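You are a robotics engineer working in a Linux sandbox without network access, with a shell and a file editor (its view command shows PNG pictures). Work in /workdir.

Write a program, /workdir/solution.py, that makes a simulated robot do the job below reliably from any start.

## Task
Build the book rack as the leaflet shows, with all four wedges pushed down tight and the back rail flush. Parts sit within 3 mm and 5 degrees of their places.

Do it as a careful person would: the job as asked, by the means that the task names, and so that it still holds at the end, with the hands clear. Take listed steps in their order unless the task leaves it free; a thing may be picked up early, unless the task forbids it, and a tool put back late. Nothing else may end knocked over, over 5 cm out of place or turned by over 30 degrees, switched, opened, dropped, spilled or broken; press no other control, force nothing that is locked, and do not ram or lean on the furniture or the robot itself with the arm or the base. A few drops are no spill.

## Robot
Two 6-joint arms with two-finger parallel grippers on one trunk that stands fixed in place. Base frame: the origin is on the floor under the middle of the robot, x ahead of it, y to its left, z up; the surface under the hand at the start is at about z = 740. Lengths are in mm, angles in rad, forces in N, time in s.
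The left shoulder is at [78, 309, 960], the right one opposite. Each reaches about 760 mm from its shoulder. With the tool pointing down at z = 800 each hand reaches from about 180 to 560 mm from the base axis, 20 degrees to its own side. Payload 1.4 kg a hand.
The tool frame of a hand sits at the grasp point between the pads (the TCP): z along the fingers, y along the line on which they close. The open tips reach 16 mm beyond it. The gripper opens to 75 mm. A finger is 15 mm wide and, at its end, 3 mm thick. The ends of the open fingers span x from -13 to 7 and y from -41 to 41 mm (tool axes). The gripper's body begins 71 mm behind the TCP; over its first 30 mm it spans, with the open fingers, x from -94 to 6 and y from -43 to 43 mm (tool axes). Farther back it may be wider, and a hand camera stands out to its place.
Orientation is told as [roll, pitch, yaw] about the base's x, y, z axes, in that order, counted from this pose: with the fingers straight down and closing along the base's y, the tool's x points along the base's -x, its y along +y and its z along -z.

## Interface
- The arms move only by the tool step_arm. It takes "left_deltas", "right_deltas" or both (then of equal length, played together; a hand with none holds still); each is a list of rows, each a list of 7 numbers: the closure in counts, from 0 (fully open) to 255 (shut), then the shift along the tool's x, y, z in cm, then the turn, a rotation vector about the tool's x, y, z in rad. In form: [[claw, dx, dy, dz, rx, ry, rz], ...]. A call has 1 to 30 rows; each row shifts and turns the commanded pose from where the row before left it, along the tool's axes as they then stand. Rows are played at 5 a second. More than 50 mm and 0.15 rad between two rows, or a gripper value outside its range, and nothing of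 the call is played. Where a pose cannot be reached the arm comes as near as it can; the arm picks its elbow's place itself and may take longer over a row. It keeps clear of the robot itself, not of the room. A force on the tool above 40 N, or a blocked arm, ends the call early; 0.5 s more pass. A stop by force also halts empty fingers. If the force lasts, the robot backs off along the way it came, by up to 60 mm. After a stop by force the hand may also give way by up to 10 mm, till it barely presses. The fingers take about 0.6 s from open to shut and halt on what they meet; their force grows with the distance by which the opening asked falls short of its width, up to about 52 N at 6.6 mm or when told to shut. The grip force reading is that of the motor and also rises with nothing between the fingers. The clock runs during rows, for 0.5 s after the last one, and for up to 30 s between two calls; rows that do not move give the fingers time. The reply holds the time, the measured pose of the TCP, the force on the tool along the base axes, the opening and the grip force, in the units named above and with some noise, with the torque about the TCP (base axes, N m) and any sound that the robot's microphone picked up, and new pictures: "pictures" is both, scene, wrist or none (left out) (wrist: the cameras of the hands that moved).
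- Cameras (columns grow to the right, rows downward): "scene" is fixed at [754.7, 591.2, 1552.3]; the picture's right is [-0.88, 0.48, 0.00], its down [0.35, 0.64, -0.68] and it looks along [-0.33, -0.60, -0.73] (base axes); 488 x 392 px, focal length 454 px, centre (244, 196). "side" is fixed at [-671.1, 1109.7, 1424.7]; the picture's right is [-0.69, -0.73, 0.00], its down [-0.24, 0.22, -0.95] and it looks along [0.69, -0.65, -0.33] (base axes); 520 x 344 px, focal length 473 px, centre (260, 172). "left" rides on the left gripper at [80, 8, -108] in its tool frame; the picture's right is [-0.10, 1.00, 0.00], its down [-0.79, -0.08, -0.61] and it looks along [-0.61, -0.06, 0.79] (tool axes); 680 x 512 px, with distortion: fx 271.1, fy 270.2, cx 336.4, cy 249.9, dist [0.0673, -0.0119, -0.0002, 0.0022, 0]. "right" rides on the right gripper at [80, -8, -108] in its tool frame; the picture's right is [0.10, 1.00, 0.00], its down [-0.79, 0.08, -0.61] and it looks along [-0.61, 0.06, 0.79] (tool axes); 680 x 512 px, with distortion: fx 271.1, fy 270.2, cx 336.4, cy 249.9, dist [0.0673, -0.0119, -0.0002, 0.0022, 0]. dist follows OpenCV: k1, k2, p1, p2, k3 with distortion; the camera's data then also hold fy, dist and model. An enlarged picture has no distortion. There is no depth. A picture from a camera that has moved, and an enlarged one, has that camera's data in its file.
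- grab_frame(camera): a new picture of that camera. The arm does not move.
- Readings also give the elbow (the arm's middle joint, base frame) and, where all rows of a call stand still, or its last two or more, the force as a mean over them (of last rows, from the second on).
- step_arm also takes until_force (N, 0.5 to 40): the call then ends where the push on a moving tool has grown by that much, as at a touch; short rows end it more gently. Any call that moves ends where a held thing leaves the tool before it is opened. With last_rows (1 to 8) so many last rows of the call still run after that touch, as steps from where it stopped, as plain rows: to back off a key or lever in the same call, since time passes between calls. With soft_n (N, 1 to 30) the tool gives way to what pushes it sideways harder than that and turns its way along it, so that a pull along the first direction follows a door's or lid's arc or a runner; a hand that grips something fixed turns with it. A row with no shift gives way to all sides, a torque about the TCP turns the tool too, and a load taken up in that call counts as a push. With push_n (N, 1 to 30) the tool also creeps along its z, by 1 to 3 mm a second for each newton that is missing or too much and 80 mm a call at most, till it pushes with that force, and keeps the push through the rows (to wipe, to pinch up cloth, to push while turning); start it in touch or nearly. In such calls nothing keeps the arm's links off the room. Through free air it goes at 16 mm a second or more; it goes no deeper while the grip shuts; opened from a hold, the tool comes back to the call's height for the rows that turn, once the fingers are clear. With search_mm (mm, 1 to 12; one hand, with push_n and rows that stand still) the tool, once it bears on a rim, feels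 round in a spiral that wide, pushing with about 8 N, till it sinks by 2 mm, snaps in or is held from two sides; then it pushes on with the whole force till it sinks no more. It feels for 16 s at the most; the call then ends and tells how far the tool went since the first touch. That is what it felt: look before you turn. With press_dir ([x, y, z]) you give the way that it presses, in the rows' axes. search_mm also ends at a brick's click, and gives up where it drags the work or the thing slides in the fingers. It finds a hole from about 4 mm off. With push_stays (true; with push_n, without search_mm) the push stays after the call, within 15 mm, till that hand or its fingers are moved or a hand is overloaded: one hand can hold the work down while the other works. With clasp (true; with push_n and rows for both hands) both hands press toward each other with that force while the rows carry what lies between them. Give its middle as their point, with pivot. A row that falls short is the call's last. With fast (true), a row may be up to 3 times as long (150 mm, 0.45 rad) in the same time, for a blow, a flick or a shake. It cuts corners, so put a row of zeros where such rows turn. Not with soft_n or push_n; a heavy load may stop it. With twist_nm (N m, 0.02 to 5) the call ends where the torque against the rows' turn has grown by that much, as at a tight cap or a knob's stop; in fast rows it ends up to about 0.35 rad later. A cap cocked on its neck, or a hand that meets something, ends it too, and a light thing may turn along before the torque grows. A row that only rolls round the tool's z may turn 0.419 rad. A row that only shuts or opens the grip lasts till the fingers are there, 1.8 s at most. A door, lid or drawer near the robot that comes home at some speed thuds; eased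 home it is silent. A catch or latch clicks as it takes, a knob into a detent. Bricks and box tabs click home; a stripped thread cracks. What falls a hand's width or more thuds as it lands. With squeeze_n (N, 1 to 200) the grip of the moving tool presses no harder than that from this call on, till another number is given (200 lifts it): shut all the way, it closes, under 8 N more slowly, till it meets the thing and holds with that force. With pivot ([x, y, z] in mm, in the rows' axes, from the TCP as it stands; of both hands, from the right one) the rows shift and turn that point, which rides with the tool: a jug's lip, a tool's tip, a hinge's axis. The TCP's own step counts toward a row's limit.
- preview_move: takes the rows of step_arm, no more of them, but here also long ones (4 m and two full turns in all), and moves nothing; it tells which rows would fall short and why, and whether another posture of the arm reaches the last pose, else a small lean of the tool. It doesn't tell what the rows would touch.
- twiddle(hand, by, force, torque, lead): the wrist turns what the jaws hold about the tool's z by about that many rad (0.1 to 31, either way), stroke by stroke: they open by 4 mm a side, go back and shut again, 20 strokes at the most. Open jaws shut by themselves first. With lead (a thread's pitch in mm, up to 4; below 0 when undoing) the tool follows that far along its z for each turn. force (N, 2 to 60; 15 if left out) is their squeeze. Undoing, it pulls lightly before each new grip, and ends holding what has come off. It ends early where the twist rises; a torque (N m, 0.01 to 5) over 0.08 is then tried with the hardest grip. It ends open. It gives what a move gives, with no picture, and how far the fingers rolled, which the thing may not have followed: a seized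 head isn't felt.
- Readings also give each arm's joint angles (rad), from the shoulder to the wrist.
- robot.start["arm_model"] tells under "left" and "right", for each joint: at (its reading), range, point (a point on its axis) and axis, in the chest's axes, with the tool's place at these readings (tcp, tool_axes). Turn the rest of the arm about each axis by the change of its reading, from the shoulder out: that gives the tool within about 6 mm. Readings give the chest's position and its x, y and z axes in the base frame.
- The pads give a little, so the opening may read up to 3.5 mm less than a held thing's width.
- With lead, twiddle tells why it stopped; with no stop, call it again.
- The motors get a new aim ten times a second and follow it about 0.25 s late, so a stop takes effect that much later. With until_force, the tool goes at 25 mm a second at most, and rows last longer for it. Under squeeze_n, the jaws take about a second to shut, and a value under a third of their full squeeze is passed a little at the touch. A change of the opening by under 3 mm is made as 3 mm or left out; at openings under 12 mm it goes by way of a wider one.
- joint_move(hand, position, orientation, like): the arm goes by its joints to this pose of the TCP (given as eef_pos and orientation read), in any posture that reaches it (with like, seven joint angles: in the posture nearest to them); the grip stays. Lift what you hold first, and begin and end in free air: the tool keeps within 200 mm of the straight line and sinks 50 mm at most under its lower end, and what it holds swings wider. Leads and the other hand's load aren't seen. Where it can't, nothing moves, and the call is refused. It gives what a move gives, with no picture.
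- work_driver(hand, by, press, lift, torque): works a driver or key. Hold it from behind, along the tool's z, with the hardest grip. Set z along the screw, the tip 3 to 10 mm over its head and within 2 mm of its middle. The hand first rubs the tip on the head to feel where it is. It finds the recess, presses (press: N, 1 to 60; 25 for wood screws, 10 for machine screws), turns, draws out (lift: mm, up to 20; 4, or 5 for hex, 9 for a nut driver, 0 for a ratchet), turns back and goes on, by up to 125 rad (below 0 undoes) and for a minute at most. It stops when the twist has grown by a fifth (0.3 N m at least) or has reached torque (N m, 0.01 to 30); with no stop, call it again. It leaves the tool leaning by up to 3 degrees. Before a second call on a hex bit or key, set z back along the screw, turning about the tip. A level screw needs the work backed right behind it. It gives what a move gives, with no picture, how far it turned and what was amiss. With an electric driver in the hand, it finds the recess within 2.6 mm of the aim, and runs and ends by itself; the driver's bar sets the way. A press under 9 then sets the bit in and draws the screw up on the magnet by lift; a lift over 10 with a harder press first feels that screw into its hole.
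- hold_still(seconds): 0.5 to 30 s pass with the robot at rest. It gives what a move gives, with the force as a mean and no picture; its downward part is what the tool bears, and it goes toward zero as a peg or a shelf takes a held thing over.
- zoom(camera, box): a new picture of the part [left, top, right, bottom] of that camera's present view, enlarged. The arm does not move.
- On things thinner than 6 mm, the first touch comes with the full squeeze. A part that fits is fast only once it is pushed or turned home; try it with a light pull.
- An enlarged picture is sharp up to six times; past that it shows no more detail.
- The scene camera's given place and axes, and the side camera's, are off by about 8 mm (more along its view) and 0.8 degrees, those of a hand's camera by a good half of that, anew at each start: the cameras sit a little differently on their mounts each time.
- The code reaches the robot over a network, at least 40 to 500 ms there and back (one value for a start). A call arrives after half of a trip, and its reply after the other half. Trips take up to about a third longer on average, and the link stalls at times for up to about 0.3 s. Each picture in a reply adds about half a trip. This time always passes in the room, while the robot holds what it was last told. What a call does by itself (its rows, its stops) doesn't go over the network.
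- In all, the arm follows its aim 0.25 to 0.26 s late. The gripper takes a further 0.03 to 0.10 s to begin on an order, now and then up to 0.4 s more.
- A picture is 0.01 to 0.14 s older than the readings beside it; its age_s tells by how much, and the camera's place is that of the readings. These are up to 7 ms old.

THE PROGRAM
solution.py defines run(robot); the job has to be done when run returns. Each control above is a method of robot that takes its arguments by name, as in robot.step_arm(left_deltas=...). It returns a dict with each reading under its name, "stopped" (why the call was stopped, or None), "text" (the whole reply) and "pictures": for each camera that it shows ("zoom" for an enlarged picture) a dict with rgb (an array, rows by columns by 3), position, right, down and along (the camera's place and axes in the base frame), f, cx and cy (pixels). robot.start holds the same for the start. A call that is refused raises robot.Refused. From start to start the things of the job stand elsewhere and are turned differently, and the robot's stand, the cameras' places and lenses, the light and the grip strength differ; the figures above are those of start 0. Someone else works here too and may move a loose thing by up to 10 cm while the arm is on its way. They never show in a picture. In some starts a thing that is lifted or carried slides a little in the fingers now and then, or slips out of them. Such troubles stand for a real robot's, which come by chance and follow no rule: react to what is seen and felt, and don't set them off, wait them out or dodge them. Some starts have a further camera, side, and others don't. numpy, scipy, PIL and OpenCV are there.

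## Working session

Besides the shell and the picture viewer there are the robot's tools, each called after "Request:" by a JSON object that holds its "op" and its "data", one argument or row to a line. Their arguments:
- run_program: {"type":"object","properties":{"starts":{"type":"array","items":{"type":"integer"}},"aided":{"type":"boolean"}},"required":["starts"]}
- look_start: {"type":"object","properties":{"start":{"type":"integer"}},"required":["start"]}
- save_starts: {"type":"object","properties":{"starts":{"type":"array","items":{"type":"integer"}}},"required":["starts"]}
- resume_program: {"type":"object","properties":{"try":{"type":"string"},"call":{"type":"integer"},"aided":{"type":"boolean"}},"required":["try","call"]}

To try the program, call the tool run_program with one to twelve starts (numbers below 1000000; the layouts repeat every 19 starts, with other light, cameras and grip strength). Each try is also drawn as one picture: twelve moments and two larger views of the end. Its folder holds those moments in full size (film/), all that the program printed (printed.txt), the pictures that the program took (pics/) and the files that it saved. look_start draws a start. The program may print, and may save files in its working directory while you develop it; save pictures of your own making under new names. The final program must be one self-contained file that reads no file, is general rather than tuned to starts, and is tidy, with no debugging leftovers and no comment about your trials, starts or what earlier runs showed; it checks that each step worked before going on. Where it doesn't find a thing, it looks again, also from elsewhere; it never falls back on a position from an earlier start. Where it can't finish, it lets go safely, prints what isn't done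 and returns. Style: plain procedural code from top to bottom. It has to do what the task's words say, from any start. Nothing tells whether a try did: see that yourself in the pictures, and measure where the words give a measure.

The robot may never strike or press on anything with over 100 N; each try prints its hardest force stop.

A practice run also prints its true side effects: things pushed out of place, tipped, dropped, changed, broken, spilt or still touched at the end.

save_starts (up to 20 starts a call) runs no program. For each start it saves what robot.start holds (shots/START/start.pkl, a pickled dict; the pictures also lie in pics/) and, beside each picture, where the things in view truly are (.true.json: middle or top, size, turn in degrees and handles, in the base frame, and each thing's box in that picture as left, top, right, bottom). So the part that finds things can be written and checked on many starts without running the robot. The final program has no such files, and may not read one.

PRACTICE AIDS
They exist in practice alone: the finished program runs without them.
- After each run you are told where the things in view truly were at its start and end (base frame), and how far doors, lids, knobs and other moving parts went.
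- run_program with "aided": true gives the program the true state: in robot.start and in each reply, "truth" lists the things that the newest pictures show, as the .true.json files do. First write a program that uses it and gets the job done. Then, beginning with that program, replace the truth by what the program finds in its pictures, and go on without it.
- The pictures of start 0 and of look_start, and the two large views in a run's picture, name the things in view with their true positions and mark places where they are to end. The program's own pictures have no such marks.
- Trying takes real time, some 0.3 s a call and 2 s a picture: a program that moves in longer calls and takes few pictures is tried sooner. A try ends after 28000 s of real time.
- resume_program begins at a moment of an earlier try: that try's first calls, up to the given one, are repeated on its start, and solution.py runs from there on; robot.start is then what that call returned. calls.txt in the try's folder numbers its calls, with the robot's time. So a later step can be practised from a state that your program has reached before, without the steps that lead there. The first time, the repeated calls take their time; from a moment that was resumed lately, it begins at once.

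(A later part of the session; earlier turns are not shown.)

```bash
cd /workdir; cat src/d_*.py
```

```text
# ---------------------------------------------------------------- seeing

TONES = np.array([[1 / 3, 1 / 3, 1 / 3], [1.73, -1.73, 0], [1, 1, -2]], np.float32)
NEAREST, FEW_MARKS, GOOD_FIT, SURE_FIT, CLOSE_FIT = 30, 10, 0.5, 0.6, 0.68
ON_TABLE = spread(3, 3, 0, 0, 0, 1.5)


def view_of(camera, picture):
    """A picture without distortion, as brightness, red against green and yellow against blue."""
    K = np.array([[picture["f"], 0, picture["cx"] - 0.5], [0, picture.get("fy", picture["f"]), picture["cy"] - 0.5], [0, 0, 1]])
    rgb = np.ascontiguousarray(picture["rgb"])
    if "dist" in picture:
        lens, K = K, K @ np.diag([1.09, 1.09, 1])
        rgb = cv2.undistort(rgb, lens, np.array(picture["dist"], float), None, K)
    tones = np.log(rgb.astype(np.float32) + 12) @ TONES.T
    return {"camera": camera + " camera", "rgb": rgb, "K": K, "tones": cv2.GaussianBlur(tones, (0, 0), 0.8), "slopes": {},
            "log": [],  # DEV
            "robot": np.zeros(rgb.shape[:2], np.float32)}


def project(view, P):
    return P[..., :2] / np.maximum(P[..., 2:], 1) * np.diag(view["K"])[:2] + view["K"][:2, 2]


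def across(view, P, D):
    """The unit normals, in the picture, of edges through the points P along D."""
    d = project(view, P + D) - project(view, P)
    return d[..., ::-1] * (-1, 1) / (norm(d, axis=-1, keepdims=True) + 1e-9)


def lookup(image, U):
    """The image's values at these pixels; zero outside of it."""
    flat = U.reshape(-1, U.shape[-2], 2).astype(np.float32)
    values = np.concatenate([cv2.remap(image, flat[i:i + 30000], None, cv2.INTER_LINEAR) for i in range(0, len(flat), 30000)])
    return values.reshape(U.shape[:-1] + image.shape[2:])


def gripper_solids(tool, opening):
    return [(FINGERS[s], tool @ shift(y=s * opening / 2)) for s in (1, -1)] + [(PALM, tool)]


def link_solids(hand, q):
    """Rough boxes round the upper arm, the forearm and the wrist."""
    base = where(hand + " base")
    tool, twists, joints = forward(hand, q + joint_error(hand))
    joints, side = apply(base, [*joints[1:4], apply(tool, (-44, 0, -166))]), base[:3, :3] @ twists[3:, 1]
    return [(LINK, pose(np.c_[np.cross(side, b - a) / norm(b - a) * deep, side * wide, (b - a) / 100], a))
            for a, b, deep, wide in zip(joints, joints[1:], (1, 1, 1.4), (1, 1, 1.4))]


def robot_solids(hand):
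    return gripper_solids(where(hand), arms[hand]["opening"]) + link_solids(hand, arms[hand]["q"])


def before_lens(loop):
    """The part of a polygon, in the camera's axes, that lies ahead of the lens."""
    if loop[:, 2].min() >= NEAREST:
        return loop
    corners = []
    for a, b in zip(loop, np.roll(loop, -1, 0)):
        if a[2] >= NEAREST:
            corners.append(a)
        if (a[2] >= NEAREST) != (b[2] >= NEAREST):
            corners.append(a + (b - a) * (NEAREST - a[2]) / (b[2] - a[2]))
    return np.array(corners)


def nearness(view, solids):
    """One over the depth of the nearest of these solids, at each pixel."""
    height, width = view["rgb"].shape[:2]
    K, camera = view["K"], inv(where(view["camera"]))
    near = np.zeros((height, width), np.float32)
    xs, ys = (np.arange(width) - K[0, 2]) / K[0, 0], (np.arange(height) - K[1, 2]) / K[1, 1]
    for solid, M in solids:
        M = camera @ M
        for loops, normal in solid["faces"]:
            normal = M[:3, :3] @ normal
            level = normal @ apply(M, loops[0][0])
            if level > -1e-3:
                continue
            loops = [loop for loop in (before_lens(apply(M, loop)) for loop in loops) if len(loop)]
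            if not loops:
                continue
            U = [project(view, loop) for loop in loops]
            (x0, y0), (x1, y1) = np.maximum(U[0].min(0), 0).astype(int), np.minimum(U[0].max(0) + 2, (width, height)).astype(int)
            if x1 > x0 and y1 > y0:
                inside = np.zeros((y1 - y0, x1 - x0), np.uint8)
                cv2.fillPoly(inside, [np.round((u - (x0, y0)) * 16).astype(np.int32) for u in U], 1, shift=4)
                plane = (normal[0] * xs[x0:x1] + normal[1] * ys[y0:y1, None] + normal[2]) / level
                near[y0:y1, x0:x1] = np.maximum(near[y0:y1, x0:x1], np.minimum(plane, 1 / loops[0][:, 2].min()) * inside)
    return near


def parts():
    return [name for name, t in things.items() if t["shape"] is not None]


def marks_on(solid, counts):
    """Points spread over a shape's edges, so many on each, with the edge's direction, faces and number."""
    E = solid["edges"]
    edge = np.repeat(np.arange(len(E)), counts)
    share = (np.arange(len(edge)) - np.repeat(np.cumsum(counts) - counts, counts) + 0.5) / counts[edge]
    along = (E[:, 1] - E[:, 0])[edge]
    return {"point": E[edge, 0] + along * share[:, None], "along": along / norm(along, axis=1, keepdims=True),
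            "faces": E[edge, 2:], "edge": edge, "worth": (0.7 + 0.3 * counts[edge]) ** -0.5}


def pick(marks, chosen):
    return {key: values[chosen] for key, values in marks.items()}


def visible_marks(view, solid, M, near):
    """The marks on the outlines and creases of a shape at M, in the camera's axes, that nothing hides.

    Where a mark has bare table on one side, "wood" tells on which side of it the part lies."""
    E = solid["edges"]
    A, B = apply(M, E[:, 0]), apply(M, E[:, 1])
    facing = -np.einsum("efi,ei->ef", E[:, 2:] @ M[:3, :3].T, (A + B) / norm(A + B, axis=1, keepdims=True))
    shows = (facing[:, 0] * facing[:, 1] < 0) | ((facing.min(1) > 0.13) & (np.sum(E[:, 2] * E[:, 3], 1) < 0.6))
    shows &= np.maximum(A[:, 2], B[:, 2]) > NEAREST
    marks = marks_on(solid, np.minimum(norm(project(view, A) - project(view, B), axis=1) / 6 + 0.3, 150).astype(int) * shows)
    P = apply(M, marks["point"])
    U = project(view, P)
    inside = (P[:, 2] > NEAREST) & (U > 4).all(1) & (U < np.array(near.shape[::-1]) - 5).all(1)
    N = across(view, P, marks["along"] @ M[:3, :3].T)

    def near_at(offset):
        V = np.round(U + offset * N).astype(int) * inside[:, None]
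        return near[V[:, 1], V[:, 0]]

    marks["rim"] = (facing.min(1) < 0)[marks["edge"]]
    marks["wood"] = ((near_at(2) > 0).astype(int) - (near_at(-2) > 0)) * solid["wooden"]
    return pick(marks, inside & (near_at(0) * (P[:, 2] - 1.5) < 1))


def edge_score(view, marks, poses, blur):
    """For each pose in the camera's axes, how strongly the picture shows edges where the marks fall."""
    if blur not in view["slopes"]:
        tones = cv2.GaussianBlur(view["tones"], (0, 0), blur)
        gx, gy = cv2.Sobel(tones, -1, 1, 0) * blur, cv2.Sobel(tones, -1, 0, 1) * blur
        free = view["robot"] == 0
        view["slopes"][blur] = [(a * b) @ np.ones(3, np.float32) * free for a, b in ((gx, gx), (gx, 2 * gy), (gy, gy))]
    points, along, faces = (marks[key].astype(np.float32) for key in ("point", "along", "faces"))
    scores = []
    for i in range(0, len(poses), 250):
        M = poses[i:i + 250, :3].astype(np.float32)
        rows = (view["K"].astype(np.float32) @ M).transpose(1, 0, 2)
        (u, v, w), (du, dv, dw) = rows[..., :3] @ points.T + rows[..., 3:], rows[..., :3] @ along.T
        u, v = u / np.maximum(w, 1), v / np.maximum(w, 1)
        nx, ny = v * dw - dv, du - u * dw
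        xx, xy, yy = (cv2.remap(image, u, v, cv2.INTER_LINEAR) for image in view["slopes"][blur])
        slope = np.sqrt(np.abs(xx * nx * nx + xy * nx * ny + yy * ny * ny) / (nx * nx + ny * ny + 1e-9))
        eye = -np.einsum("nij,ni->nj", M[..., :3], M[..., 3])
        front = np.logical_or(*[eye @ faces[:, k].T > np.sum(points * faces[:, k], 1) for k in (0, 1)])
        scores.append((np.minimum(slope, 1.5) * front) @ marks["worth"].astype(np.float32))
    return np.concatenate(scores)


def scatter(poses, cov, count):
    """Random poses round these."""
    dice = session["dice"]
    twists = dice.multivariate_normal(np.zeros(6), cov, count, method="eigh", check_valid="ignore")
    steps = np.tile(np.eye(4), (count, 1, 1))
    steps[:, :3, :3] = Rotation.from_rotvec(twists[:, 3:]).as_matrix()
    steps[:, :3, 3] = twists[:, :3] + np.cross(twists[:, 3:], twists[:, :3]) / 2
    return np.concatenate([poses, poses[dice.integers(len(poses), size=count)] @ steps])


def climb(view, marks, poses, cov, blurs):
    """The best pose among these and ever closer random ones round the best."""
    marks = pick(marks, session["dice"].permutation(len(marks["edge"]))[:160])
    for blur in blurs:
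        poses = poses[np.argsort(-edge_score(view, marks, poses, blur))[:max(12, len(poses) // 150)]]
        cov = cov / 7
        best, poses = poses[0], scatter(poses, cov, 60 * len(poses))
    return best


def nearest_edges(view, U, N, wood, reach):
    """How far along its normal each mark lies from the likeliest edge within reach, and that edge's strength."""
    steps = np.arange(-reach - 2, reach + 3)
    grid = U[:, None, None] + N[:, None, None] * steps[:, None] + (N[:, ::-1] * (-1, 1))[:, None, None] * np.array([-2, 0, 2])[:, None, None]
    line = lookup(view["tones"], grid).mean(1)
    change = line[:, 2:] - line[:, :-2]
    slope = norm(change, axis=2) * np.where(wood[:, None] == 0, 1, np.clip(wood[:, None] * change[..., 1] / 0.06, 0, 1))
    before, here, after = slope[:, :-2], slope[:, 1:-1], slope[:, 2:]
    merit = np.sqrt(here) * (here >= after) * (here > before) * np.exp(-(steps[2:-2] / reach) ** 2)
    at = np.arange(len(U)), merit.argmax(1)
    fine = 0.5 * (before[at] - after[at]) / np.minimum(before[at] - 2 * here[at] + after[at], -1e-6)
    return steps[2:-2][at[1]] + np.clip(fine, -0.5, 0.5), here[at] * (merit[at] > 0)


def pixel_rates(view, marks, M):
    """The marks' pixels and normals, and how far a twist of the thing moves each along its normal."""
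    P = apply(M, marks["point"])
    N, f = across(view, P, marks["along"] @ M[:3, :3].T), view["K"][0, 0]
    rate = (np.c_[N, -np.sum(N * P[:, :2], 1) / P[:, 2]] * f / P[:, 2:]) @ M[:3, :3]
    return project(view, P), N, np.c_[rate, np.cross(marks["point"], rate)], f / P[:, 2]


def snap(view, marks, M, expected, cov):
    """Draws a pose onto the picture's edges. Gives it, the weight of the evidence and the share of marks that fit."""
    alike = 0.7 + 0.3 * np.bincount(marks["edge"])[marks["edge"]]
    for reach in (6, 5, 4, 3, 3, 3):
        U, N, rates, scale = pixel_rates(view, marks, M)
        miss, strength = nearest_edges(view, U, N, marks["wood"], reach)
        weight = np.clip(strength / 0.15, 0, 1) / (1 + (3 * miss / reach) ** 2) ** 2 / (0.3 ** 2 + (0.2 * scale) ** 2) / alike
        information = rates.T @ (rates * weight[:, None])
        pull = cov @ rates.T @ (weight * miss) - twist_of(inv(expected) @ M)
        M = M @ expo(solve(np.eye(6) + cov @ information, pull))
    fits = (np.abs(miss) < 1 + 0.3 * scale) & (strength > 0.07)
    return M, information, np.average(fits, weights=np.where(marks["rim"], 1, 0.25) / np.sqrt(alike))


def match(view, name, free=False, close=np.zeros((6, 6)), enough=GOOD_FIT):
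    """Fits one part in a view and corrects the filter. Gives the share of its edges that fit, or None if it is out of sight.

    A free part counts as moved by its play if that fits clearly better. close is the weight of what a search
    has already found in this view."""
    solid, camera = things[name]["shape"], where(view["camera"])
    expected, J = relative(name, view["camera"])
    others = np.maximum(view["robot"], nearness(view, [(things[n]["shape"], where(n)) for n in parts() if n != name]))

    def marks_at(M):
        return visible_marks(view, solid, M, np.maximum(others, cv2.erode(nearness(view, [(solid, camera @ M)]), None)))

    def best_fit(cov):
        rough = solve(np.eye(6) + cov @ close, cov)
        blur = np.sqrt(np.percentile(np.sum(rates @ rough * rates, 1), 90))
        fits = [snap(view, marks, expected, expected, cov)]
        if blur > 1.5 and fits[0][2] < 0.95:
            count, blurs = (16000, (3, 3, 2, 1.2, 1.2)) if blur > 25 else (5000, (3, 2, 1.2, 1.2)) if blur > 8 else (1200, (1.2, 1.2, 1.2))
            guess = climb(view, marks, scatter(expected[None], rough * 1.5, count), rough, blurs)
            new_marks = marks_at(guess)
            if len(new_marks["edge"]) >= max(FEW_MARKS, len(marks["edge"]) / 2):
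                fits.append(snap(view, new_marks, guess, expected, cov))
        M, information, fit = fits[-1] if fits[-1][2] > fits[0][2] + 0.03 else fits[0]
        step = twist_of(inv(expected) @ M)
        view["log"].append((name, len(marks["edge"]), round(blur, 1), round(fit, 2), 0, round(step @ solve(cov, step))))  # DEV
        return M, information, fit * (step @ solve(cov, step) < 60)

    marks = marks_at(expected)
    if len(marks["edge"]) < FEW_MARKS:
        return None
    rates, cov = pixel_rates(view, marks, expected)[2], J @ session["cov"] @ J.T
    M, information, fit = best_fit(cov)
    for play, poor in ((things[name]["play"], 0.85), (things[name]["play"] * 16, 0.75)):
        if free and fit < poor and play.any() and len(rates) > 25:
            moved = best_fit(cov + play)
            if moved[2] > max(fit + 0.08 + 2 / len(rates), poor - 0.2):
                doubt(name, play)
                M, information, fit = moved
                view["log"].append(("MOVED", 0, 0, 0, 0, 0))  # DEV
    if fit > enough:
        correct(name, view["camera"], M, information)
    return fit


def match_all(view, suspects=()):
    """Fits every part, those that fill most of the picture first. Loose parts, held ones and the suspects may have moved."""
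    camera, empty = inv(where(view["camera"])), np.zeros_like(view["robot"])
    size = {n: len(visible_marks(view, things[n]["shape"], camera @ where(n), empty)["edge"]) for n in parts()}
    free = [n for n in size if n in suspects or things[n]["parent"] in (None, *HANDS)]
    return {n: match(view, n, n in free) if size[n] >= FEW_MARKS else None for n in sorted(size, key=size.get, reverse=True)}


def mask_robot(view):
    view["robot"] = cv2.dilate(nearness(view, robot_solids("left") + robot_solids("right")), None, iterations=3)
    return view


def match_fingers(hand, picture):
    """Finds where the camera sits on a hand from the open fingers in its picture."""
    view = view_of(hand, picture)
    believe("fingers", spread(0.3, 0.3, 0.3, 0.05, 0.05, 0.05), parent=hand, pose=np.eye(4), shape=OPEN_FINGERS)
    fit = match(view, "fingers")
    things["fingers"]["shape"] = None
    session["view"] = view  # DEV
    return fit is not None and fit > GOOD_FIT


def turned(rests, most=180, step=3):
    """These resting poses, turned every way about the upright."""
    return [turn(z=yaw) @ rest for rest in rests for yaw in np.arange(-most, most, step)]


def candidates(view, solid, rests, region):
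    """The resting poses on a grid over the table at which the picture shows wood that no known part accounts for."""
    tones, camera = view["tones"], inv(where(view["camera"]))
    table = np.median(tones[tones[..., 1] <= np.percentile(tones[..., 1], 8)], 0)
    known = nearness(view, [(things[n]["shape"], where(n)) for n in parts()]) + view["robot"] > 0
    wood = ((tones[..., 1] > table[1] + 0.33) & (tones[..., 2] > table[2] + 0.22) & ~known).astype(np.uint8)
    wood = cv2.dilate(cv2.morphologyEx(wood, cv2.MORPH_OPEN, None), None).astype(np.float32)
    wood = np.maximum(wood, 0.75 * known, dtype=np.float32)
    x, y = np.meshgrid(np.arange(*region[0], 6), np.arange(*region[1], 6))
    spots = np.c_[x.ravel(), y.ravel(), np.full(x.size, TABLE)].astype(np.float32)
    middles, halves = solid["boxes"].mean(2), np.diff(solid["boxes"])[..., 0] / 2
    cores = np.vstack([middles + np.maximum(halves - 6, 0) * (sx, sy, sz) for sx in (-1, 0, 1) for sy in (-1, -0.5, 0, 0.5, 1) for sz in (-1, 1)])
    cores = session["dice"].permutation(np.unique(cores, axis=0))[:40]
    poses, seen_from = [], apply(camera, spots)
    for M in rests:
        left, offsets = np.arange(len(spots)), apply(M, cores) @ camera[:3, :3].T
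        for count, least in ((2, 0.3), (6, 0.6), (len(cores), 0.82)):
            if len(left):
                left = left[lookup(wood, project(view, seen_from[left] + offsets[:count, None])).mean(0) > least]
        poses += [camera @ shift(*spot) @ M for spot in spots[left]]
    return session["dice"].permutation(poses)[:30000]


def find(view, name, solid, rests, region):
    """Searches a region of the table for a part in any of these resting poses, and enters it if it is there."""
    if name in things:
        things[name]["shape"] = None
    poses, camera = candidates(view, solid, rests, region), where(view["camera"])
    lengths = norm(solid["edges"][:, 1] - solid["edges"][:, 0], axis=1)
    marks = marks_on(solid, np.round(lengths * 160 / lengths.sum() + 0.1).astype(int))
    if len(poses):
        poses = poses[np.argsort(-edge_score(view, marks, poses, 2))]
    for _ in range(4):
        if not len(poses):
            break
        flat = adjoint(pose((camera @ poses[0])[:3, :3].T, (0, 0, 0)))
        best = climb(view, marks, poses[:1], flat @ spread(10, 10, 0, 0, 0, 5) @ flat.T, (2, 2, 1.2, 1.2))
        believe(name, flat @ spread(50, 50, 0.2, 0.1, 0.1, 10) @ flat.T, parent=None, pose=camera @ best, shape=solid,
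                play=flat @ ON_TABLE @ flat.T)
        if (match(view, name, False, inv(spread(3, 3, 3, 1, 1, 1)), SURE_FIT) or 0) > SURE_FIT:
            return True
        things[name]["shape"] = None
        poses = poses[norm(poses[:, :3, 3] - poses[0, :3, 3], axis=1) > 25]
    return False


def photograph(camera, points=None):
    """A new view, enlarged round some points in the room if any are given."""
    robot, lens = session["robot"], session["lenses"][camera]
    if points is not None:
        P, size = apply(inv(where(camera + " camera")), points), np.array(lens["size"])
        U = np.clip(P[:, :2] / np.maximum(P[:, 2:], 1) * lens["f"] + (lens["cx"], lens["cy"]), 0, size)
        share = np.clip(np.max((np.ptp(U, axis=0) + 30) / size), 0.25, 1)
        corner = np.clip((U.min(0) + U.max(0) - share * size) / 2, 0, (1 - share) * size)
    if points is None or share > 0.85:
        picture = robot.grab_frame(camera=camera)["pictures"][camera]
    else:
        picture = robot.zoom(camera=camera, box=[int(u) for u in (*corner, *(corner + share * size))])["pictures"]["zoom"]
    if camera in HANDS:
        note_tool(camera, camera_pose(picture) @ inv(arms[camera]["mount"]))
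    return mask_robot(view_of(camera, picture))


def look(camera, points=None, suspects=()):
    """Takes a picture and fits the parts in it. Gives the share of each part's edges that fit."""
    view = photograph(camera, points)
    session["view"] = view  # DEV
    return match_all(view, suspects)


def shows(camera, name):
    return (look(camera, None, [name])[name] or 0) > CLOSE_FIT
```

```bash
cd /workdir; cat src/e_*.py src/f_*.py
```

```text
# ---------------------------------------------------------------- moving

FRICTION = np.array([0.45, 1.4, 1.2, 1.2, 1.1, 0.8]) * DEG
STIFFNESS = np.array([80, 80, 80, 10, 10, 10]) * 1000.0
LIGHT_PULL = np.array([1.5, 1.5, 1.5, 6, 6, 4]) * DEG
WEIGHT = {"left board": 1.2, "right board": 1.2, "divider": 0.6, "rail": 0.6}
EMPTY = 3
UP = np.array([0, 0, 1.0])
TRUNK = np.array([110, 400, 1010])
# Room that the arms keep out of, counted from the stands: the leaflet behind, the other kit to the left, the wall to the right.
KEEP_OUT = np.array([(165, 450, -650, 50, 0, 40), (200, 450, -650, 50, 0, 280), (-220, 150, 215, 900, 0, 25),
                     (-220, 150, 420, 900, 0, 180), (-900, 500, -1200, -860, 0, 900)], float).reshape(-1, 3, 2)


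def aimed(heading, lean):
    """The tool's axes when it leans so far from straight down, pointing toward this heading, its camera behind."""
    return turn(z=heading) @ turn(y=-lean) @ DOWN


def joints_for(hand, tool):
    """The joint readings at which the tool truly has this pose, kept within the joints' ranges."""
    q = inverse(hand, inv(where(hand + " base")) @ tool)[0] - joint_error(hand)
    q[2] = max(q[2], 0.45)
    return np.clip(q, JOINT_RANGE[:, 0] + 0.035, JOINT_RANGE[:, 1] - 0.035)


def tool_at(hand, q):
    return where(hand + " base") @ forward(hand, q + joint_error(hand))[0]


def strain(hand, tool):
    """How near a pose is to the end of the arm's reach, to a joint's limit or to the trunk: 0 is easy, over 1 is too near."""
    q, room = inverse(hand, inv(where(hand + " base")) @ tool)
    q = q - joint_error(hand)
    free = np.minimum(q - JOINT_RANGE[:, 0], JOINT_RANGE[:, 1] - q).min()
    trunk = norm(np.maximum(np.abs((tool @ arms[hand]["mount"])[:3, 3]) - TRUNK, 0))
    return max(0, (0.35 - free) / 0.29, (60 - room) / 52, (q[2] - 2.5) / 0.3, (abs(q[0]) - 1.1) / 0.4,
               (abs(q[4] - np.pi / 2) - 0.9) / 0.4, (90 - trunk) / 50)


def part_boxes(leaving_out=()):
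    return [(things[n]["shape"]["boxes"], where(n)) for n in parts() if n not in leaving_out]


def arm_boxes(hand):
    return [(solid["boxes"] * norm(M[:3, :3], axis=0)[:, None], M / np.r_[norm(M[:3, :3], axis=0), 1])
            for solid, M in robot_solids(hand) if len(solid["boxes"])]


def obstacles(hand, leaving_out=()):
    """The boxes of all that an arm must not touch, each with its pose."""
    boxes = part_boxes([*leaving_out, arms[hand]["holds"]]) + arm_boxes(OTHER[hand])
    return boxes + ([(KEEP_OUT, where("stands"))] if "stands" in parts() else [])


def gap(dots, boxes):
    """The least distance from points in the room to boxes; below 0 inside one."""
    least = 200.0
    for b, M in boxes:
        out = np.abs(apply(inv(M), dots)[:, None] - b.mean(2)) - np.diff(b)[..., 0] / 2
        least = min(least, np.min(norm(np.maximum(out, 0), axis=2) + np.minimum(out.max(2), 0)))
    return least


def arm_dots(hand, q, opening):
    """Points all over an arm at these joint readings, and over what it holds."""
    tool, held = tool_at(hand, q), arms[hand]["holds"]
    solids = gripper_solids(tool, opening) + link_solids(hand, q)[1:]
    if held:
        solids.append((things[held]["shape"], tool @ things[held]["pose"]))
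    return np.vstack([apply(M, solid["dots"]) for solid, M in solids])


def clearance(hand, q, opening, boxes):
    """How far an arm keeps from boxes; the table counts as 10 mm lower than it is."""
    dots = arm_dots(hand, q, opening)
    return min(gap(dots, boxes), dots[:, 2].min() - TABLE + 10)


def send(hand, commands):
    """Plays joint commands as rows."""
    arm, rows, poses = arms[hand], [], []
    last = arm["command"]
    for q in commands:
        goal, start = forward(hand, np.clip(q, JOINT_RANGE[:, 0] + 0.005, JOINT_RANGE[:, 1] - 0.005))[0], last
        distance, angle = apart(start, goal)
        count = int(max(distance / 45, angle / 8)) + 1
        for i in range(count):
            step = inv(last) @ blend(start, goal, (i + 1) / count)
            move, twist = np.round(step[:3, 3] / 10, 2), np.round(rotvec(step), 3)
            last = last @ pose(cv2.Rodrigues(twist)[0], move * 10)
            rows.append([arm["claw"], *move.tolist(), *twist.tolist()])
            poses.append(last)
    for i in range(0, len(rows), 30):
        reply = note(session["robot"].step_arm(**{hand + "_deltas": rows[i:i + 30]}))
        arm["command"] = poses[i:i + 30][-1]
        short = [text for key, text in reply.items() if key.startswith(hand + " hand out of reach")]
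        if short and not reply["stopped"]:
            session["dev"]("SHORT", short)  # DEV
            note(session["robot"].joint_move(hand=hand, position=reply[hand + "_eef_pos"], orientation=reply[hand + "_orientation"]))
        if short or reply["stopped"]:
            arm.update(command=reading(reply, hand), aim=arm["q"], way=np.zeros(6), push=np.zeros(6))
            raise Trouble("the %s hand was stopped: %s" % (hand, reply["stopped"] or short[0]))
        if arm["holds"] and arm["opening"] < EMPTY:
            raise Trouble("the %s has slipped out of the %s hand" % (arm["holds"], hand))


def give(hand, q, force, point):
    """By how much the soft joints must be commanded past these angles to push with this force at this point of the tool."""
    tool, twists, _ = forward(hand, q + joint_error(hand))
    return np.r_[force, np.cross(apply(tool, point), force)] @ twists / STIFFNESS


def led(hand, path):
    """The commands that take the arm along these joint readings. Each joint is led by as much as friction holds it back."""
    arm, commands = arms[hand], []
    for q in path:
        arm["way"], arm["aim"] = np.clip(arm["way"] + (q - arm["aim"]) / 0.001, -1, 1), q
        lead = arm["lead"].mean(0) + arm["way"] * np.diff(arm["lead"], axis=0)[0] / 2
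        commands.append(q + lead + give(hand, q, UP * WEIGHT.get(arm["holds"], 0), (0, 0, 15)))
    return commands


def rest(hand):
    """The commands that let the arm come to rest and then take the lead off."""
    arm = arms[hand]
    commands = led(hand, [arm["aim"]])
    arm["way"] = np.zeros(6)
    return commands + led(hand, [arm["aim"]])


def line(hand, stops, speed):
    """Joint readings along straight lines from the present aim through these tool poses, at so many mm a row."""
    path, start = [], tool_at(hand, arms[hand]["aim"])
    for stop in stops:
        distance, angle = apart(start, stop)
        count = int(max(distance, 4 * angle) / speed) + 1
        path += [joints_for(hand, blend(start, stop, (i + 1) / count)) for i in range(count)]
        start = stop
    return path


def glide(hand, *stops, speed=6):
    """Moves along straight lines."""
    send(hand, led(hand, line(hand, stops, speed)) + rest(hand))


def tow(hand, *stops, speed=6):
    """Moves along straight lines against friction: where the arm falls short it aims farther, up to a light pull."""
    path, extra = line(hand, stops, speed), np.zeros(6)
    send(hand, led(hand, path))
    for _ in range(4):
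        distance, angle = apart(where(hand), stops[-1])
        if distance < 3 and angle < 1:
            break
        short = path[-1] - arms[hand]["q"]
        extra = np.clip(extra + short + np.clip(short / 0.003, -1, 1) * FRICTION * 0.1, -LIGHT_PULL, LIGHT_PULL)
        send(hand, [led(hand, path[-1:])[0] + extra] * 2)


def route(hand, goal, level):
    """Joint readings that lead up to a level, across and down to the goal."""
    start = tool_at(hand, arms[hand]["aim"])
    over = [joints_for(hand, shift(z=max(0, level - M[2, 3])) @ M) for M in (start, goal)]
    stops, path = [arms[hand]["aim"], *over, joints_for(hand, goal)], [arms[hand]["aim"]]
    for a, b in zip(stops, stops[1:]):
        if norm(b - a) > 1e-4:
            count = int(max(np.abs(b - a).max() / 0.075, apart(tool_at(hand, a), tool_at(hand, b))[0] / 22)) + 2
            path += [a + (b - a) * (1 - np.cos(np.pi * (i + 1) / count)) / 2 for i in range(count)]
    return path


def travel(hand, goal, margin=22):
    """Goes to a tool pose by the lowest way that keeps clear of everything."""
    boxes = obstacles(hand)
    lowest, options = min(goal[2, 3], where(hand)[2, 3]), []
    for lift in (0, 25, 50, 80, 110, 145, 180, 230):
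        path = route(hand, goal, lowest + lift)
        tools = [tool_at(hand, q) for q in path]
        gaps = np.array([clearance(hand, q, arms[hand]["opening"], boxes) for q in path])
        ends = [gaps[k] - 2 + 0.15 * np.array([apart(M, tools[k])[0] for M in tools]) for k in (0, -1)]
        options.append((np.max(np.minimum(margin, np.minimum(*ends)) - gaps), lift, path))
        if options[-1][0] <= 0:
            break
    short, _, path = min(options, key=lambda option: option[0])
    if short > margin - 6 or gaps[-1] < 0:
        raise Trouble("the %s hand has no clear way" % hand)
    send(hand, led(hand, path[1:]) + rest(hand))
    if np.abs(arms[hand]["q"] - path[-1]).max() > 4 * DEG:
        raise Trouble("the %s hand has met something" % hand)


def run_up(hand, goal, direction):
    """Joint readings that back off a little and come to a pose with every joint turning as it will for a move this way."""
    q = joints_for(hand, goal)
    way = np.where(joints_for(hand, shift(*direction) @ goal) >= q, 1, -1)
    return [q - way * FRICTION * share for share in (0.4, 0.8, 0.8, 0.79, 0.55, 0.3, 0.1, 0)]


def settle(hand, goal, direction=-UP, within=0.8):
    """Brings the tool to a pose in free air as exactly as it will go, learning the joints' friction."""
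    arm = arms[hand]
    for _ in range(3):
        commands = led(hand, run_up(hand, goal, direction))
        side = (arm["way"] > 0).astype(int), np.arange(6)
        send(hand, commands + commands[-1:] + rest(hand))
        distance, angle = apart(where(hand), goal)
        if distance > 12:
            raise Trouble("the %s hand has met something" % hand)
        arm["lead"][side] += 0.7 * (arm["aim"] - arm["q"])
        arm["lead"] = np.clip(arm["lead"], np.outer([-1.6, 0.4], FRICTION), np.outer([-0.4, 1.6], FRICTION))
        session["dev"]("settle", hand, (arm["aim"] - arm["q"]) / DEG, apart(where(hand), goal))  # DEV
        if distance < within and angle < within / 2:
            break


def relax(hand):
    """Takes the push off: the arm is to stay where it is."""
    arm = arms[hand]
    arm["way"] = np.zeros(6)
    if norm(arm["push"]) > 4 * DEG:
        shove(hand, [], 0 * UP)
        doubt(hand + " slack", 4 * SLACK)
    arm.update(aim=arm["q"], push=np.zeros(6))
    send(hand, led(hand, [arm["q"]]))


def set_claw(hand, opening):
    arms[hand]["claw"] = int(np.clip(round(255 * (1 - opening / 75)), 0, 255))
    note(session["robot"].step_arm(**{hand + "_deltas": [[arms[hand]["claw"], 0, 0, 0, 0, 0, 0]] * 3}))


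def park(hand):
    travel(hand, shift(100, 580, 1000) @ aimed(50, 8) if hand == "left" else shift(250, -295, 1000) @ aimed(0, 8))


def camera_toward(hand, target, heading, tilt, distance):
    """The tool pose from which the hand's camera sees a point past the fingers, looking so far from straight down."""
    axes = aimed(heading, tilt - 18)
    return shift(*target) @ axes @ shift(*-(arms[hand]["mount"][:3, 3] + distance * np.array([-np.sin(18 * DEG), 0, np.cos(18 * DEG)])))


def shove(hand, stops, force, point=(0, 0, 0), speed=3):
    """Moves along straight lines, or stays, while the push at a point of the tool changes evenly to this force."""
    arm = arms[hand]
    path = line(hand, stops, speed) if stops else [arm["aim"]] * 8
    pushes = np.linspace(arm["push"], give(hand, path[-1], force, point), len(path) + 1)[1:]
    arm["push"] = pushes[-1]
    send(hand, led(hand, path) + pushes)


# ---------------------------------------------------------------- getting to know the table

WORKSPACE = ((230, 740), (-520, 620))
UPRIGHT = [np.eye(4)]
IN_PLACE = spread(0.6, 0.6, 0.5, 2, 0.7, 0.5)


def view_from(hand, target, swing, tilt, distance):
    """Takes a hand's camera to a view of a point, swung so far from the way that the arm points. Tells whether it could."""
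    heading = np.arctan2(target[1] - 300 * SIDE[hand], target[0] - 60) / DEG + swing
    goal = camera_toward(hand, target, heading, tilt, distance)
    if strain(hand, goal) > 1 or clearance(hand, joints_for(hand, goal), 75, obstacles(hand)) < 40:
        return False
    travel(hand, goal)
    return True


def watch(hand, target, heading, room):
    """Takes a free hand's camera to where it sees a point from about this heading, leaving the other arm so much room."""
    options, best = [], (np.inf, None)
    for swing, tilt, distance in product((0, 15, -15, 30, -30, 45, -45), (62, 52, 42), (260, 310, 360, 420)):
        goal = camera_toward(hand, target, heading + swing, tilt, distance)
        if strain(hand, goal) < 1:
            options.append((strain(hand, goal) + abs(swing) / 60 + (62 - tilt) / 50 + distance / 250, goal))
    boxes, blinds = obstacles(hand), obstacles(hand, [arms[OTHER[hand]]["holds"]])
    for cost, goal in sorted(options, key=lambda option: option[0]):
        if cost > best[0]:
            break
        q, sight = joints_for(hand, goal), np.linspace(target, (goal @ arms[hand]["mount"])[:3, 3], 30)[3:]
        spare = gap(arm_dots(hand, q, 75), arm_boxes(OTHER[hand]))
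        cost += max(0, room - spare) / 20 + 2 * (gap(sight, blinds) < 0)
        if cost < best[0] and spare > 80 and clearance(hand, q, 75, boxes) > 40:
            best = cost, goal
    if best[1] is None:
        raise Trouble("the %s hand finds no place to watch from" % hand)
    set_claw(hand, 75)
    travel(hand, best[1])


def views_of(region):
    """Views of a region of the table, one after the other: the fixed camera's, then the hands' from several sides."""
    corners = np.array([(x, y, z) for x in region[0] for y in region[1] for z in (TABLE, TABLE + 100)])
    yield photograph("scene", corners)
    x, y = np.mean(region, 1)
    for hand in sorted(HANDS, key=lambda hand: -SIDE[hand] * y):
        own = (x, y + SIDE[hand] * max(0, np.ptp(region[1]) / 2 - 400), TABLE)
        for swing, tilt in ((0, 40), (-35, 45), (35, 45), (0, 55)):
            if view_from(hand, own, swing * SIDE[hand], tilt, 430):
                yield photograph(hand)
        park(hand)
        yield photograph("scene", corners)


def seek(name, solid, rests, region):
    if name in things:
        things[name]["shape"] = None
    for view in views_of(region):
        match_all(view)
        if find(view, name, solid, rests, region):
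            return
    raise Trouble("the %s was not found" % name)


def survey():
    """Finds the kit, and sets the arms and cameras right by looking at it from several sides."""
    start = session["robot"].start
    for hand in HANDS:
        if not match_fingers(hand, start["pictures"][hand]):
            raise Trouble("the %s camera does not show its fingers" % hand)
    for hand in HANDS:
        park(hand)
    seek("shelf", SHELF, turned(UPRIGHT, 90), WORKSPACE)
    seek("stands", FULL_STANDS, turned(UPRIGHT, 30, 1), WORKSPACE)
    things["stands"].update(shape=STANDS, play=np.zeros((6, 6)))
    for name, (solid, place) in KIT.items():
        believe(name, spread(0.6, 0.4, 0.4, 0.6, 0.3, 0.5), parent="stands", pose=place, shape=solid, play=IN_PLACE)
    x, y = where("stands")[:2, 3]
    seek("rail", RAIL, turned(UPRIGHT, 90, 2), ((x - 245, x + 130), (y - 720, y - 40)))
    for hand in HANDS:
        s = SIDE[hand]
        shelf, stand = where("shelf")[:3, 3], apply(where("stands"), (-60, -300 + 240 * s, 0))
        for target, swing, tilt, distance in ((shelf, 0, 42, 430), (stand, -15 * s, 45, 330), (shelf, -35 * s, 48, 340)):
            if view_from(hand, target, swing, tilt, distance):
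                look(hand)
        park(hand)
```

```bash
cd /workdir; cat src/g_*.py src/i_*.py
```

```text
# ---------------------------------------------------------------- taking and letting go

IN_HAND = spread(2.5, 0.2, 2.5, 0.7, 3, 0.7)


def reverse(name):
    """Counts a part that looks the same from both ends as turned round."""
    at, A = things[name]["at"], adjoint(turn(z=180))
    things[name]["pose"] = things[name]["pose"] @ turn(z=180)
    session["cov"][at, :] = A @ session["cov"][at, :]
    session["cov"][:, at] = session["cov"][:, at] @ A.T
    things[name]["play"] = about(turn(z=180), things[name]["play"])


def recheck(name, hand):
    if not shows(hand, name):
        raise Trouble("the %s is not where it was" % name)


def ranked_grips(name, grips, opening, hands, later=()):
    """The hands and grips that reach a part, both where it is and at its later poses, the easiest first."""
    options, ranked = [], []
    for hand, yaw, (grip, cost) in product(hands, (0, 180) if name in WEDGES + ["rail"] else (0,), grips):
        worst = max(strain(hand, M @ grip) for M in (where(name) @ turn(z=yaw), *later))
        if worst < 1:
            options.append((worst + cost, hand, grip, yaw))
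    boxes = {hand: obstacles(hand, [name]) for hand in hands}
    for cost, hand, grip, yaw in sorted(options, key=lambda option: option[0])[:25]:
        room = min(clearance(hand, joints_for(hand, shift(z=z) @ where(name) @ turn(z=yaw) @ grip), opening, boxes[hand]) for z in (0, 30))
        if room > 3:
            ranked.append((cost + max(0, 14 - room) / 10, hand, grip, yaw))
    return sorted(ranked, key=lambda option: option[0])


def take(name, grips, width, hands=HANDS, later=()):
    """Grips a part where it stands, looking at it from close by first. Gives the hand."""
    if things[name]["parent"] in hands:
        return things[name]["parent"]
    ranked = ranked_grips(name, grips, width + 24, [hand for hand in hands if not arms[hand]["holds"]], later)
    if not ranked:
        raise Trouble("no hand can reach the " + name)
    _, hand, grip, yaw = ranked[0]
    session["dev"]("grip", name, ranked[0][0], hand, yaw)  # DEV
    if yaw:
        reverse(name)
    set_claw(hand, width + 24)
    travel(hand, shift(z=62) @ where(name) @ grip)
    recheck(name, hand)
    settle(hand, shift(z=24) @ where(name) @ grip, within=1.5)
    recheck(name, hand)
    glide(hand, shift(z=14) @ where(name) @ grip, where(name) @ grip, speed=4)
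    session["dev"]("grasp error", v6(inv(where(name) @ grip) @ where(hand)))  # DEV
    set_claw(hand, 0)
    session["dev"]("closed", arms[hand]["opening"], v6(inv(where(name) @ grip) @ where(hand)))  # DEV
    if not width - 5 < arms[hand]["opening"] < width + 2:
        raise Trouble("the %s hand missed the %s" % (hand, name))
    relax(hand)
    seize(hand, name, grip)
    return hand


def seize(hand, name, grip):
    """Notes a part as held. The pads have turned it square to them and drawn it to their middle."""
    off = twist_of(inv(grip) @ inv(where(name)) @ where(hand))
    grip = grip @ expo(off * (1, 0, 1, 0, 1, 0))
    things[name]["before"] = {key: things[name][key] for key in ("parent", "pose", "play")}
    believe(name, about(grip, spread(1, 0.3, 1, 0.7, 1.2, 0.7)), parent=hand, pose=inv(grip), play=about(grip, IN_HAND))
    arms[hand]["holds"] = name


def grip_for(hand, M):
    """The tool pose that puts the held part at this pose."""
    return M @ inv(things[arms[hand]["holds"]]["pose"])


def release(hand, parent, place, cov, play):
    """Opens the hand. The part is then taken to be at this place on its parent."""
    name = arms[hand]["holds"]
    relax(hand)
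    set_claw(hand, arms[hand]["opening"] + 18)
    arms[hand]["holds"] = None
    believe(name, cov, parent=parent, pose=place, play=play)


def lift(hand, height=40):
    glide(hand, shift(z=height) @ where(hand))


def leave_on_table(hand):
    M = where(arms[hand]["holds"])
    release(hand, None, shift(M[0, 3], M[1, 3], TABLE) @ turn(z=yaw_of(M)), spread(3, 3, 0.2, 0.1, 0.1, 2), ON_TABLE)




# ---------------------------------------------------------------- when something goes wrong

def locate(name, near):
    """Finds a part again: where it was last, or else on the table round a point. What sits on it has gone with it."""
    spot = apply(where(name), SHAPES[name]["dots"]).mean(0)
    for hand, swing in product(sorted(HANDS, key=lambda hand: -SIDE[hand] * spot[1]), (0, 30)):
        if name in parts() and not arms[hand]["holds"] and view_from(hand, spot, -swing * SIDE[hand], 42, 330):
            seen = shows(hand, name)
            park(hand)
            if seen:
                return
    riders = [n for n in SHAPES if things[n]["parent"] == name]
    solid = joined((SHAPES[name], np.eye(4)), *[(SHAPES[n], things[n]["pose"]) for n in riders if n not in WEDGES])
    rests = turned([turn(z=yaw_of(where(name)))], 90 if name == "shelf" else 180)
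    for n in riders:
        things[n]["shape"] = None
    seek(name, solid, rests, near[:2, None] + (-140, 140))
    for n in (name, *riders):
        things[n]["shape"] = SHAPES[n]
    for hand in HANDS:
        park(hand)


def back_off():
    """Takes both hands clear of the work. A hand keeps what it carries, but not what rests on the table."""
    for hand in HANDS:
        name = arms[hand]["holds"]
        if name and arms[hand]["opening"] < EMPTY:
            believe(name, things[name]["before"]["play"] + spread(1, 1, 1, 1, 1, 1), **things[name]["before"])
            arms[hand]["holds"] = None
        relax(hand)
        if arms[hand]["holds"] and where(name)[2, 3] < TABLE + 3:
            leave_on_table(hand)
        if not arms[hand]["holds"] and arms[hand]["opening"] < 30:
            set_claw(hand, 34)
        if where(hand)[2, 3] < TABLE + 180:
            lift(hand, 55)
    for hand in sorted(HANDS, key=lambda hand: -where(hand)[2, 3]):
        park(hand)


def recover(name):
    """Backs off and makes sure again where the shelf and a part are."""
    if name not in things:
        return back_off()
    near = {n: where(n)[:3, 3] for n in ("shelf", name)}
    back_off()
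    for n in near:
        if things[n]["parent"] not in HANDS:
            locate(n, near[n])


def let_go():
    """Stands what a hand still holds on a free spot of the table, and takes the hands clear."""
    back_off()
    for hand in HANDS:
        if arms[hand]["holds"]:
            boxes = obstacles(hand)
            spots = [shift(x, y * SIDE[hand], TABLE) @ turn(z=yaw) for x, y, yaw in product((380, 440, 500), range(0, 600, 50), range(0, 360, 45))]
            spot = max(spots, key=lambda M: -1 if strain(hand, grip_for(hand, M)) > 1
                       else gap(arm_dots(hand, joints_for(hand, grip_for(hand, M)), 40), boxes))
            travel(hand, grip_for(hand, shift(z=20) @ spot))
            glide(hand, grip_for(hand, shift(z=-3) @ spot), speed=3)
            leave_on_table(hand)
            lift(hand)
            park(hand)


# ---------------------------------------------------------------- the job

TRIES = 4
STEPS = [("find the kit", None, survey, ()),
         ("clear the rail away", "rail", clear_rail, ()),
         ("set the shelf in place", "shelf", place_shelf, ()),
         ("fit the left end board", "left board", fit_board, ("left",)),
         ("fit the right end board", "right board", fit_board, ("right",)),
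         ("fit the right back wedge", "wedge 4", fit_wedge, ("wedge 4", "right", 32)),
         ("fit the right front wedge", "wedge 3", fit_wedge, ("wedge 3", "right", -32)),
         ("fit the left back wedge", "wedge 2", fit_wedge, ("wedge 2", "left", 32)),
         ("fit the left front wedge", "wedge 1", fit_wedge, ("wedge 1", "left", -32)),
         ("fit the divider", "divider", fit_divider, ()),
         ("fit the back rail", "rail", fit_rail, ())]


def attempt(name, step, arguments):
    """Does a step, starting it afresh when something goes wrong. Tells whether it worked."""
    for again in range(TRIES):
        try:
            if again:
                recover(name)
            step(*arguments)
            return True
        except (Trouble, session["robot"].Refused) as trouble:
            print("Trouble:", trouble)
            session["dev"]("TROUBLE", trouble)  # DEV
            session["checkpoint"]("trouble")  # DEV
    return False


def run(robot):
    begin(robot)
    work(0)  # DEV
def work(first):  # DEV
    for number, (text, name, step, arguments) in enumerate(STEPS):
        if number < first: continue  # DEV
        if not attempt(name, step, arguments):
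            attempt(None, let_go, ())
            print("Not done:", ", ".join(text for text, *_ in STEPS[number:]))
            return
        session["checkpoint"](text)  # DEV
    print("The book rack is built.")
```

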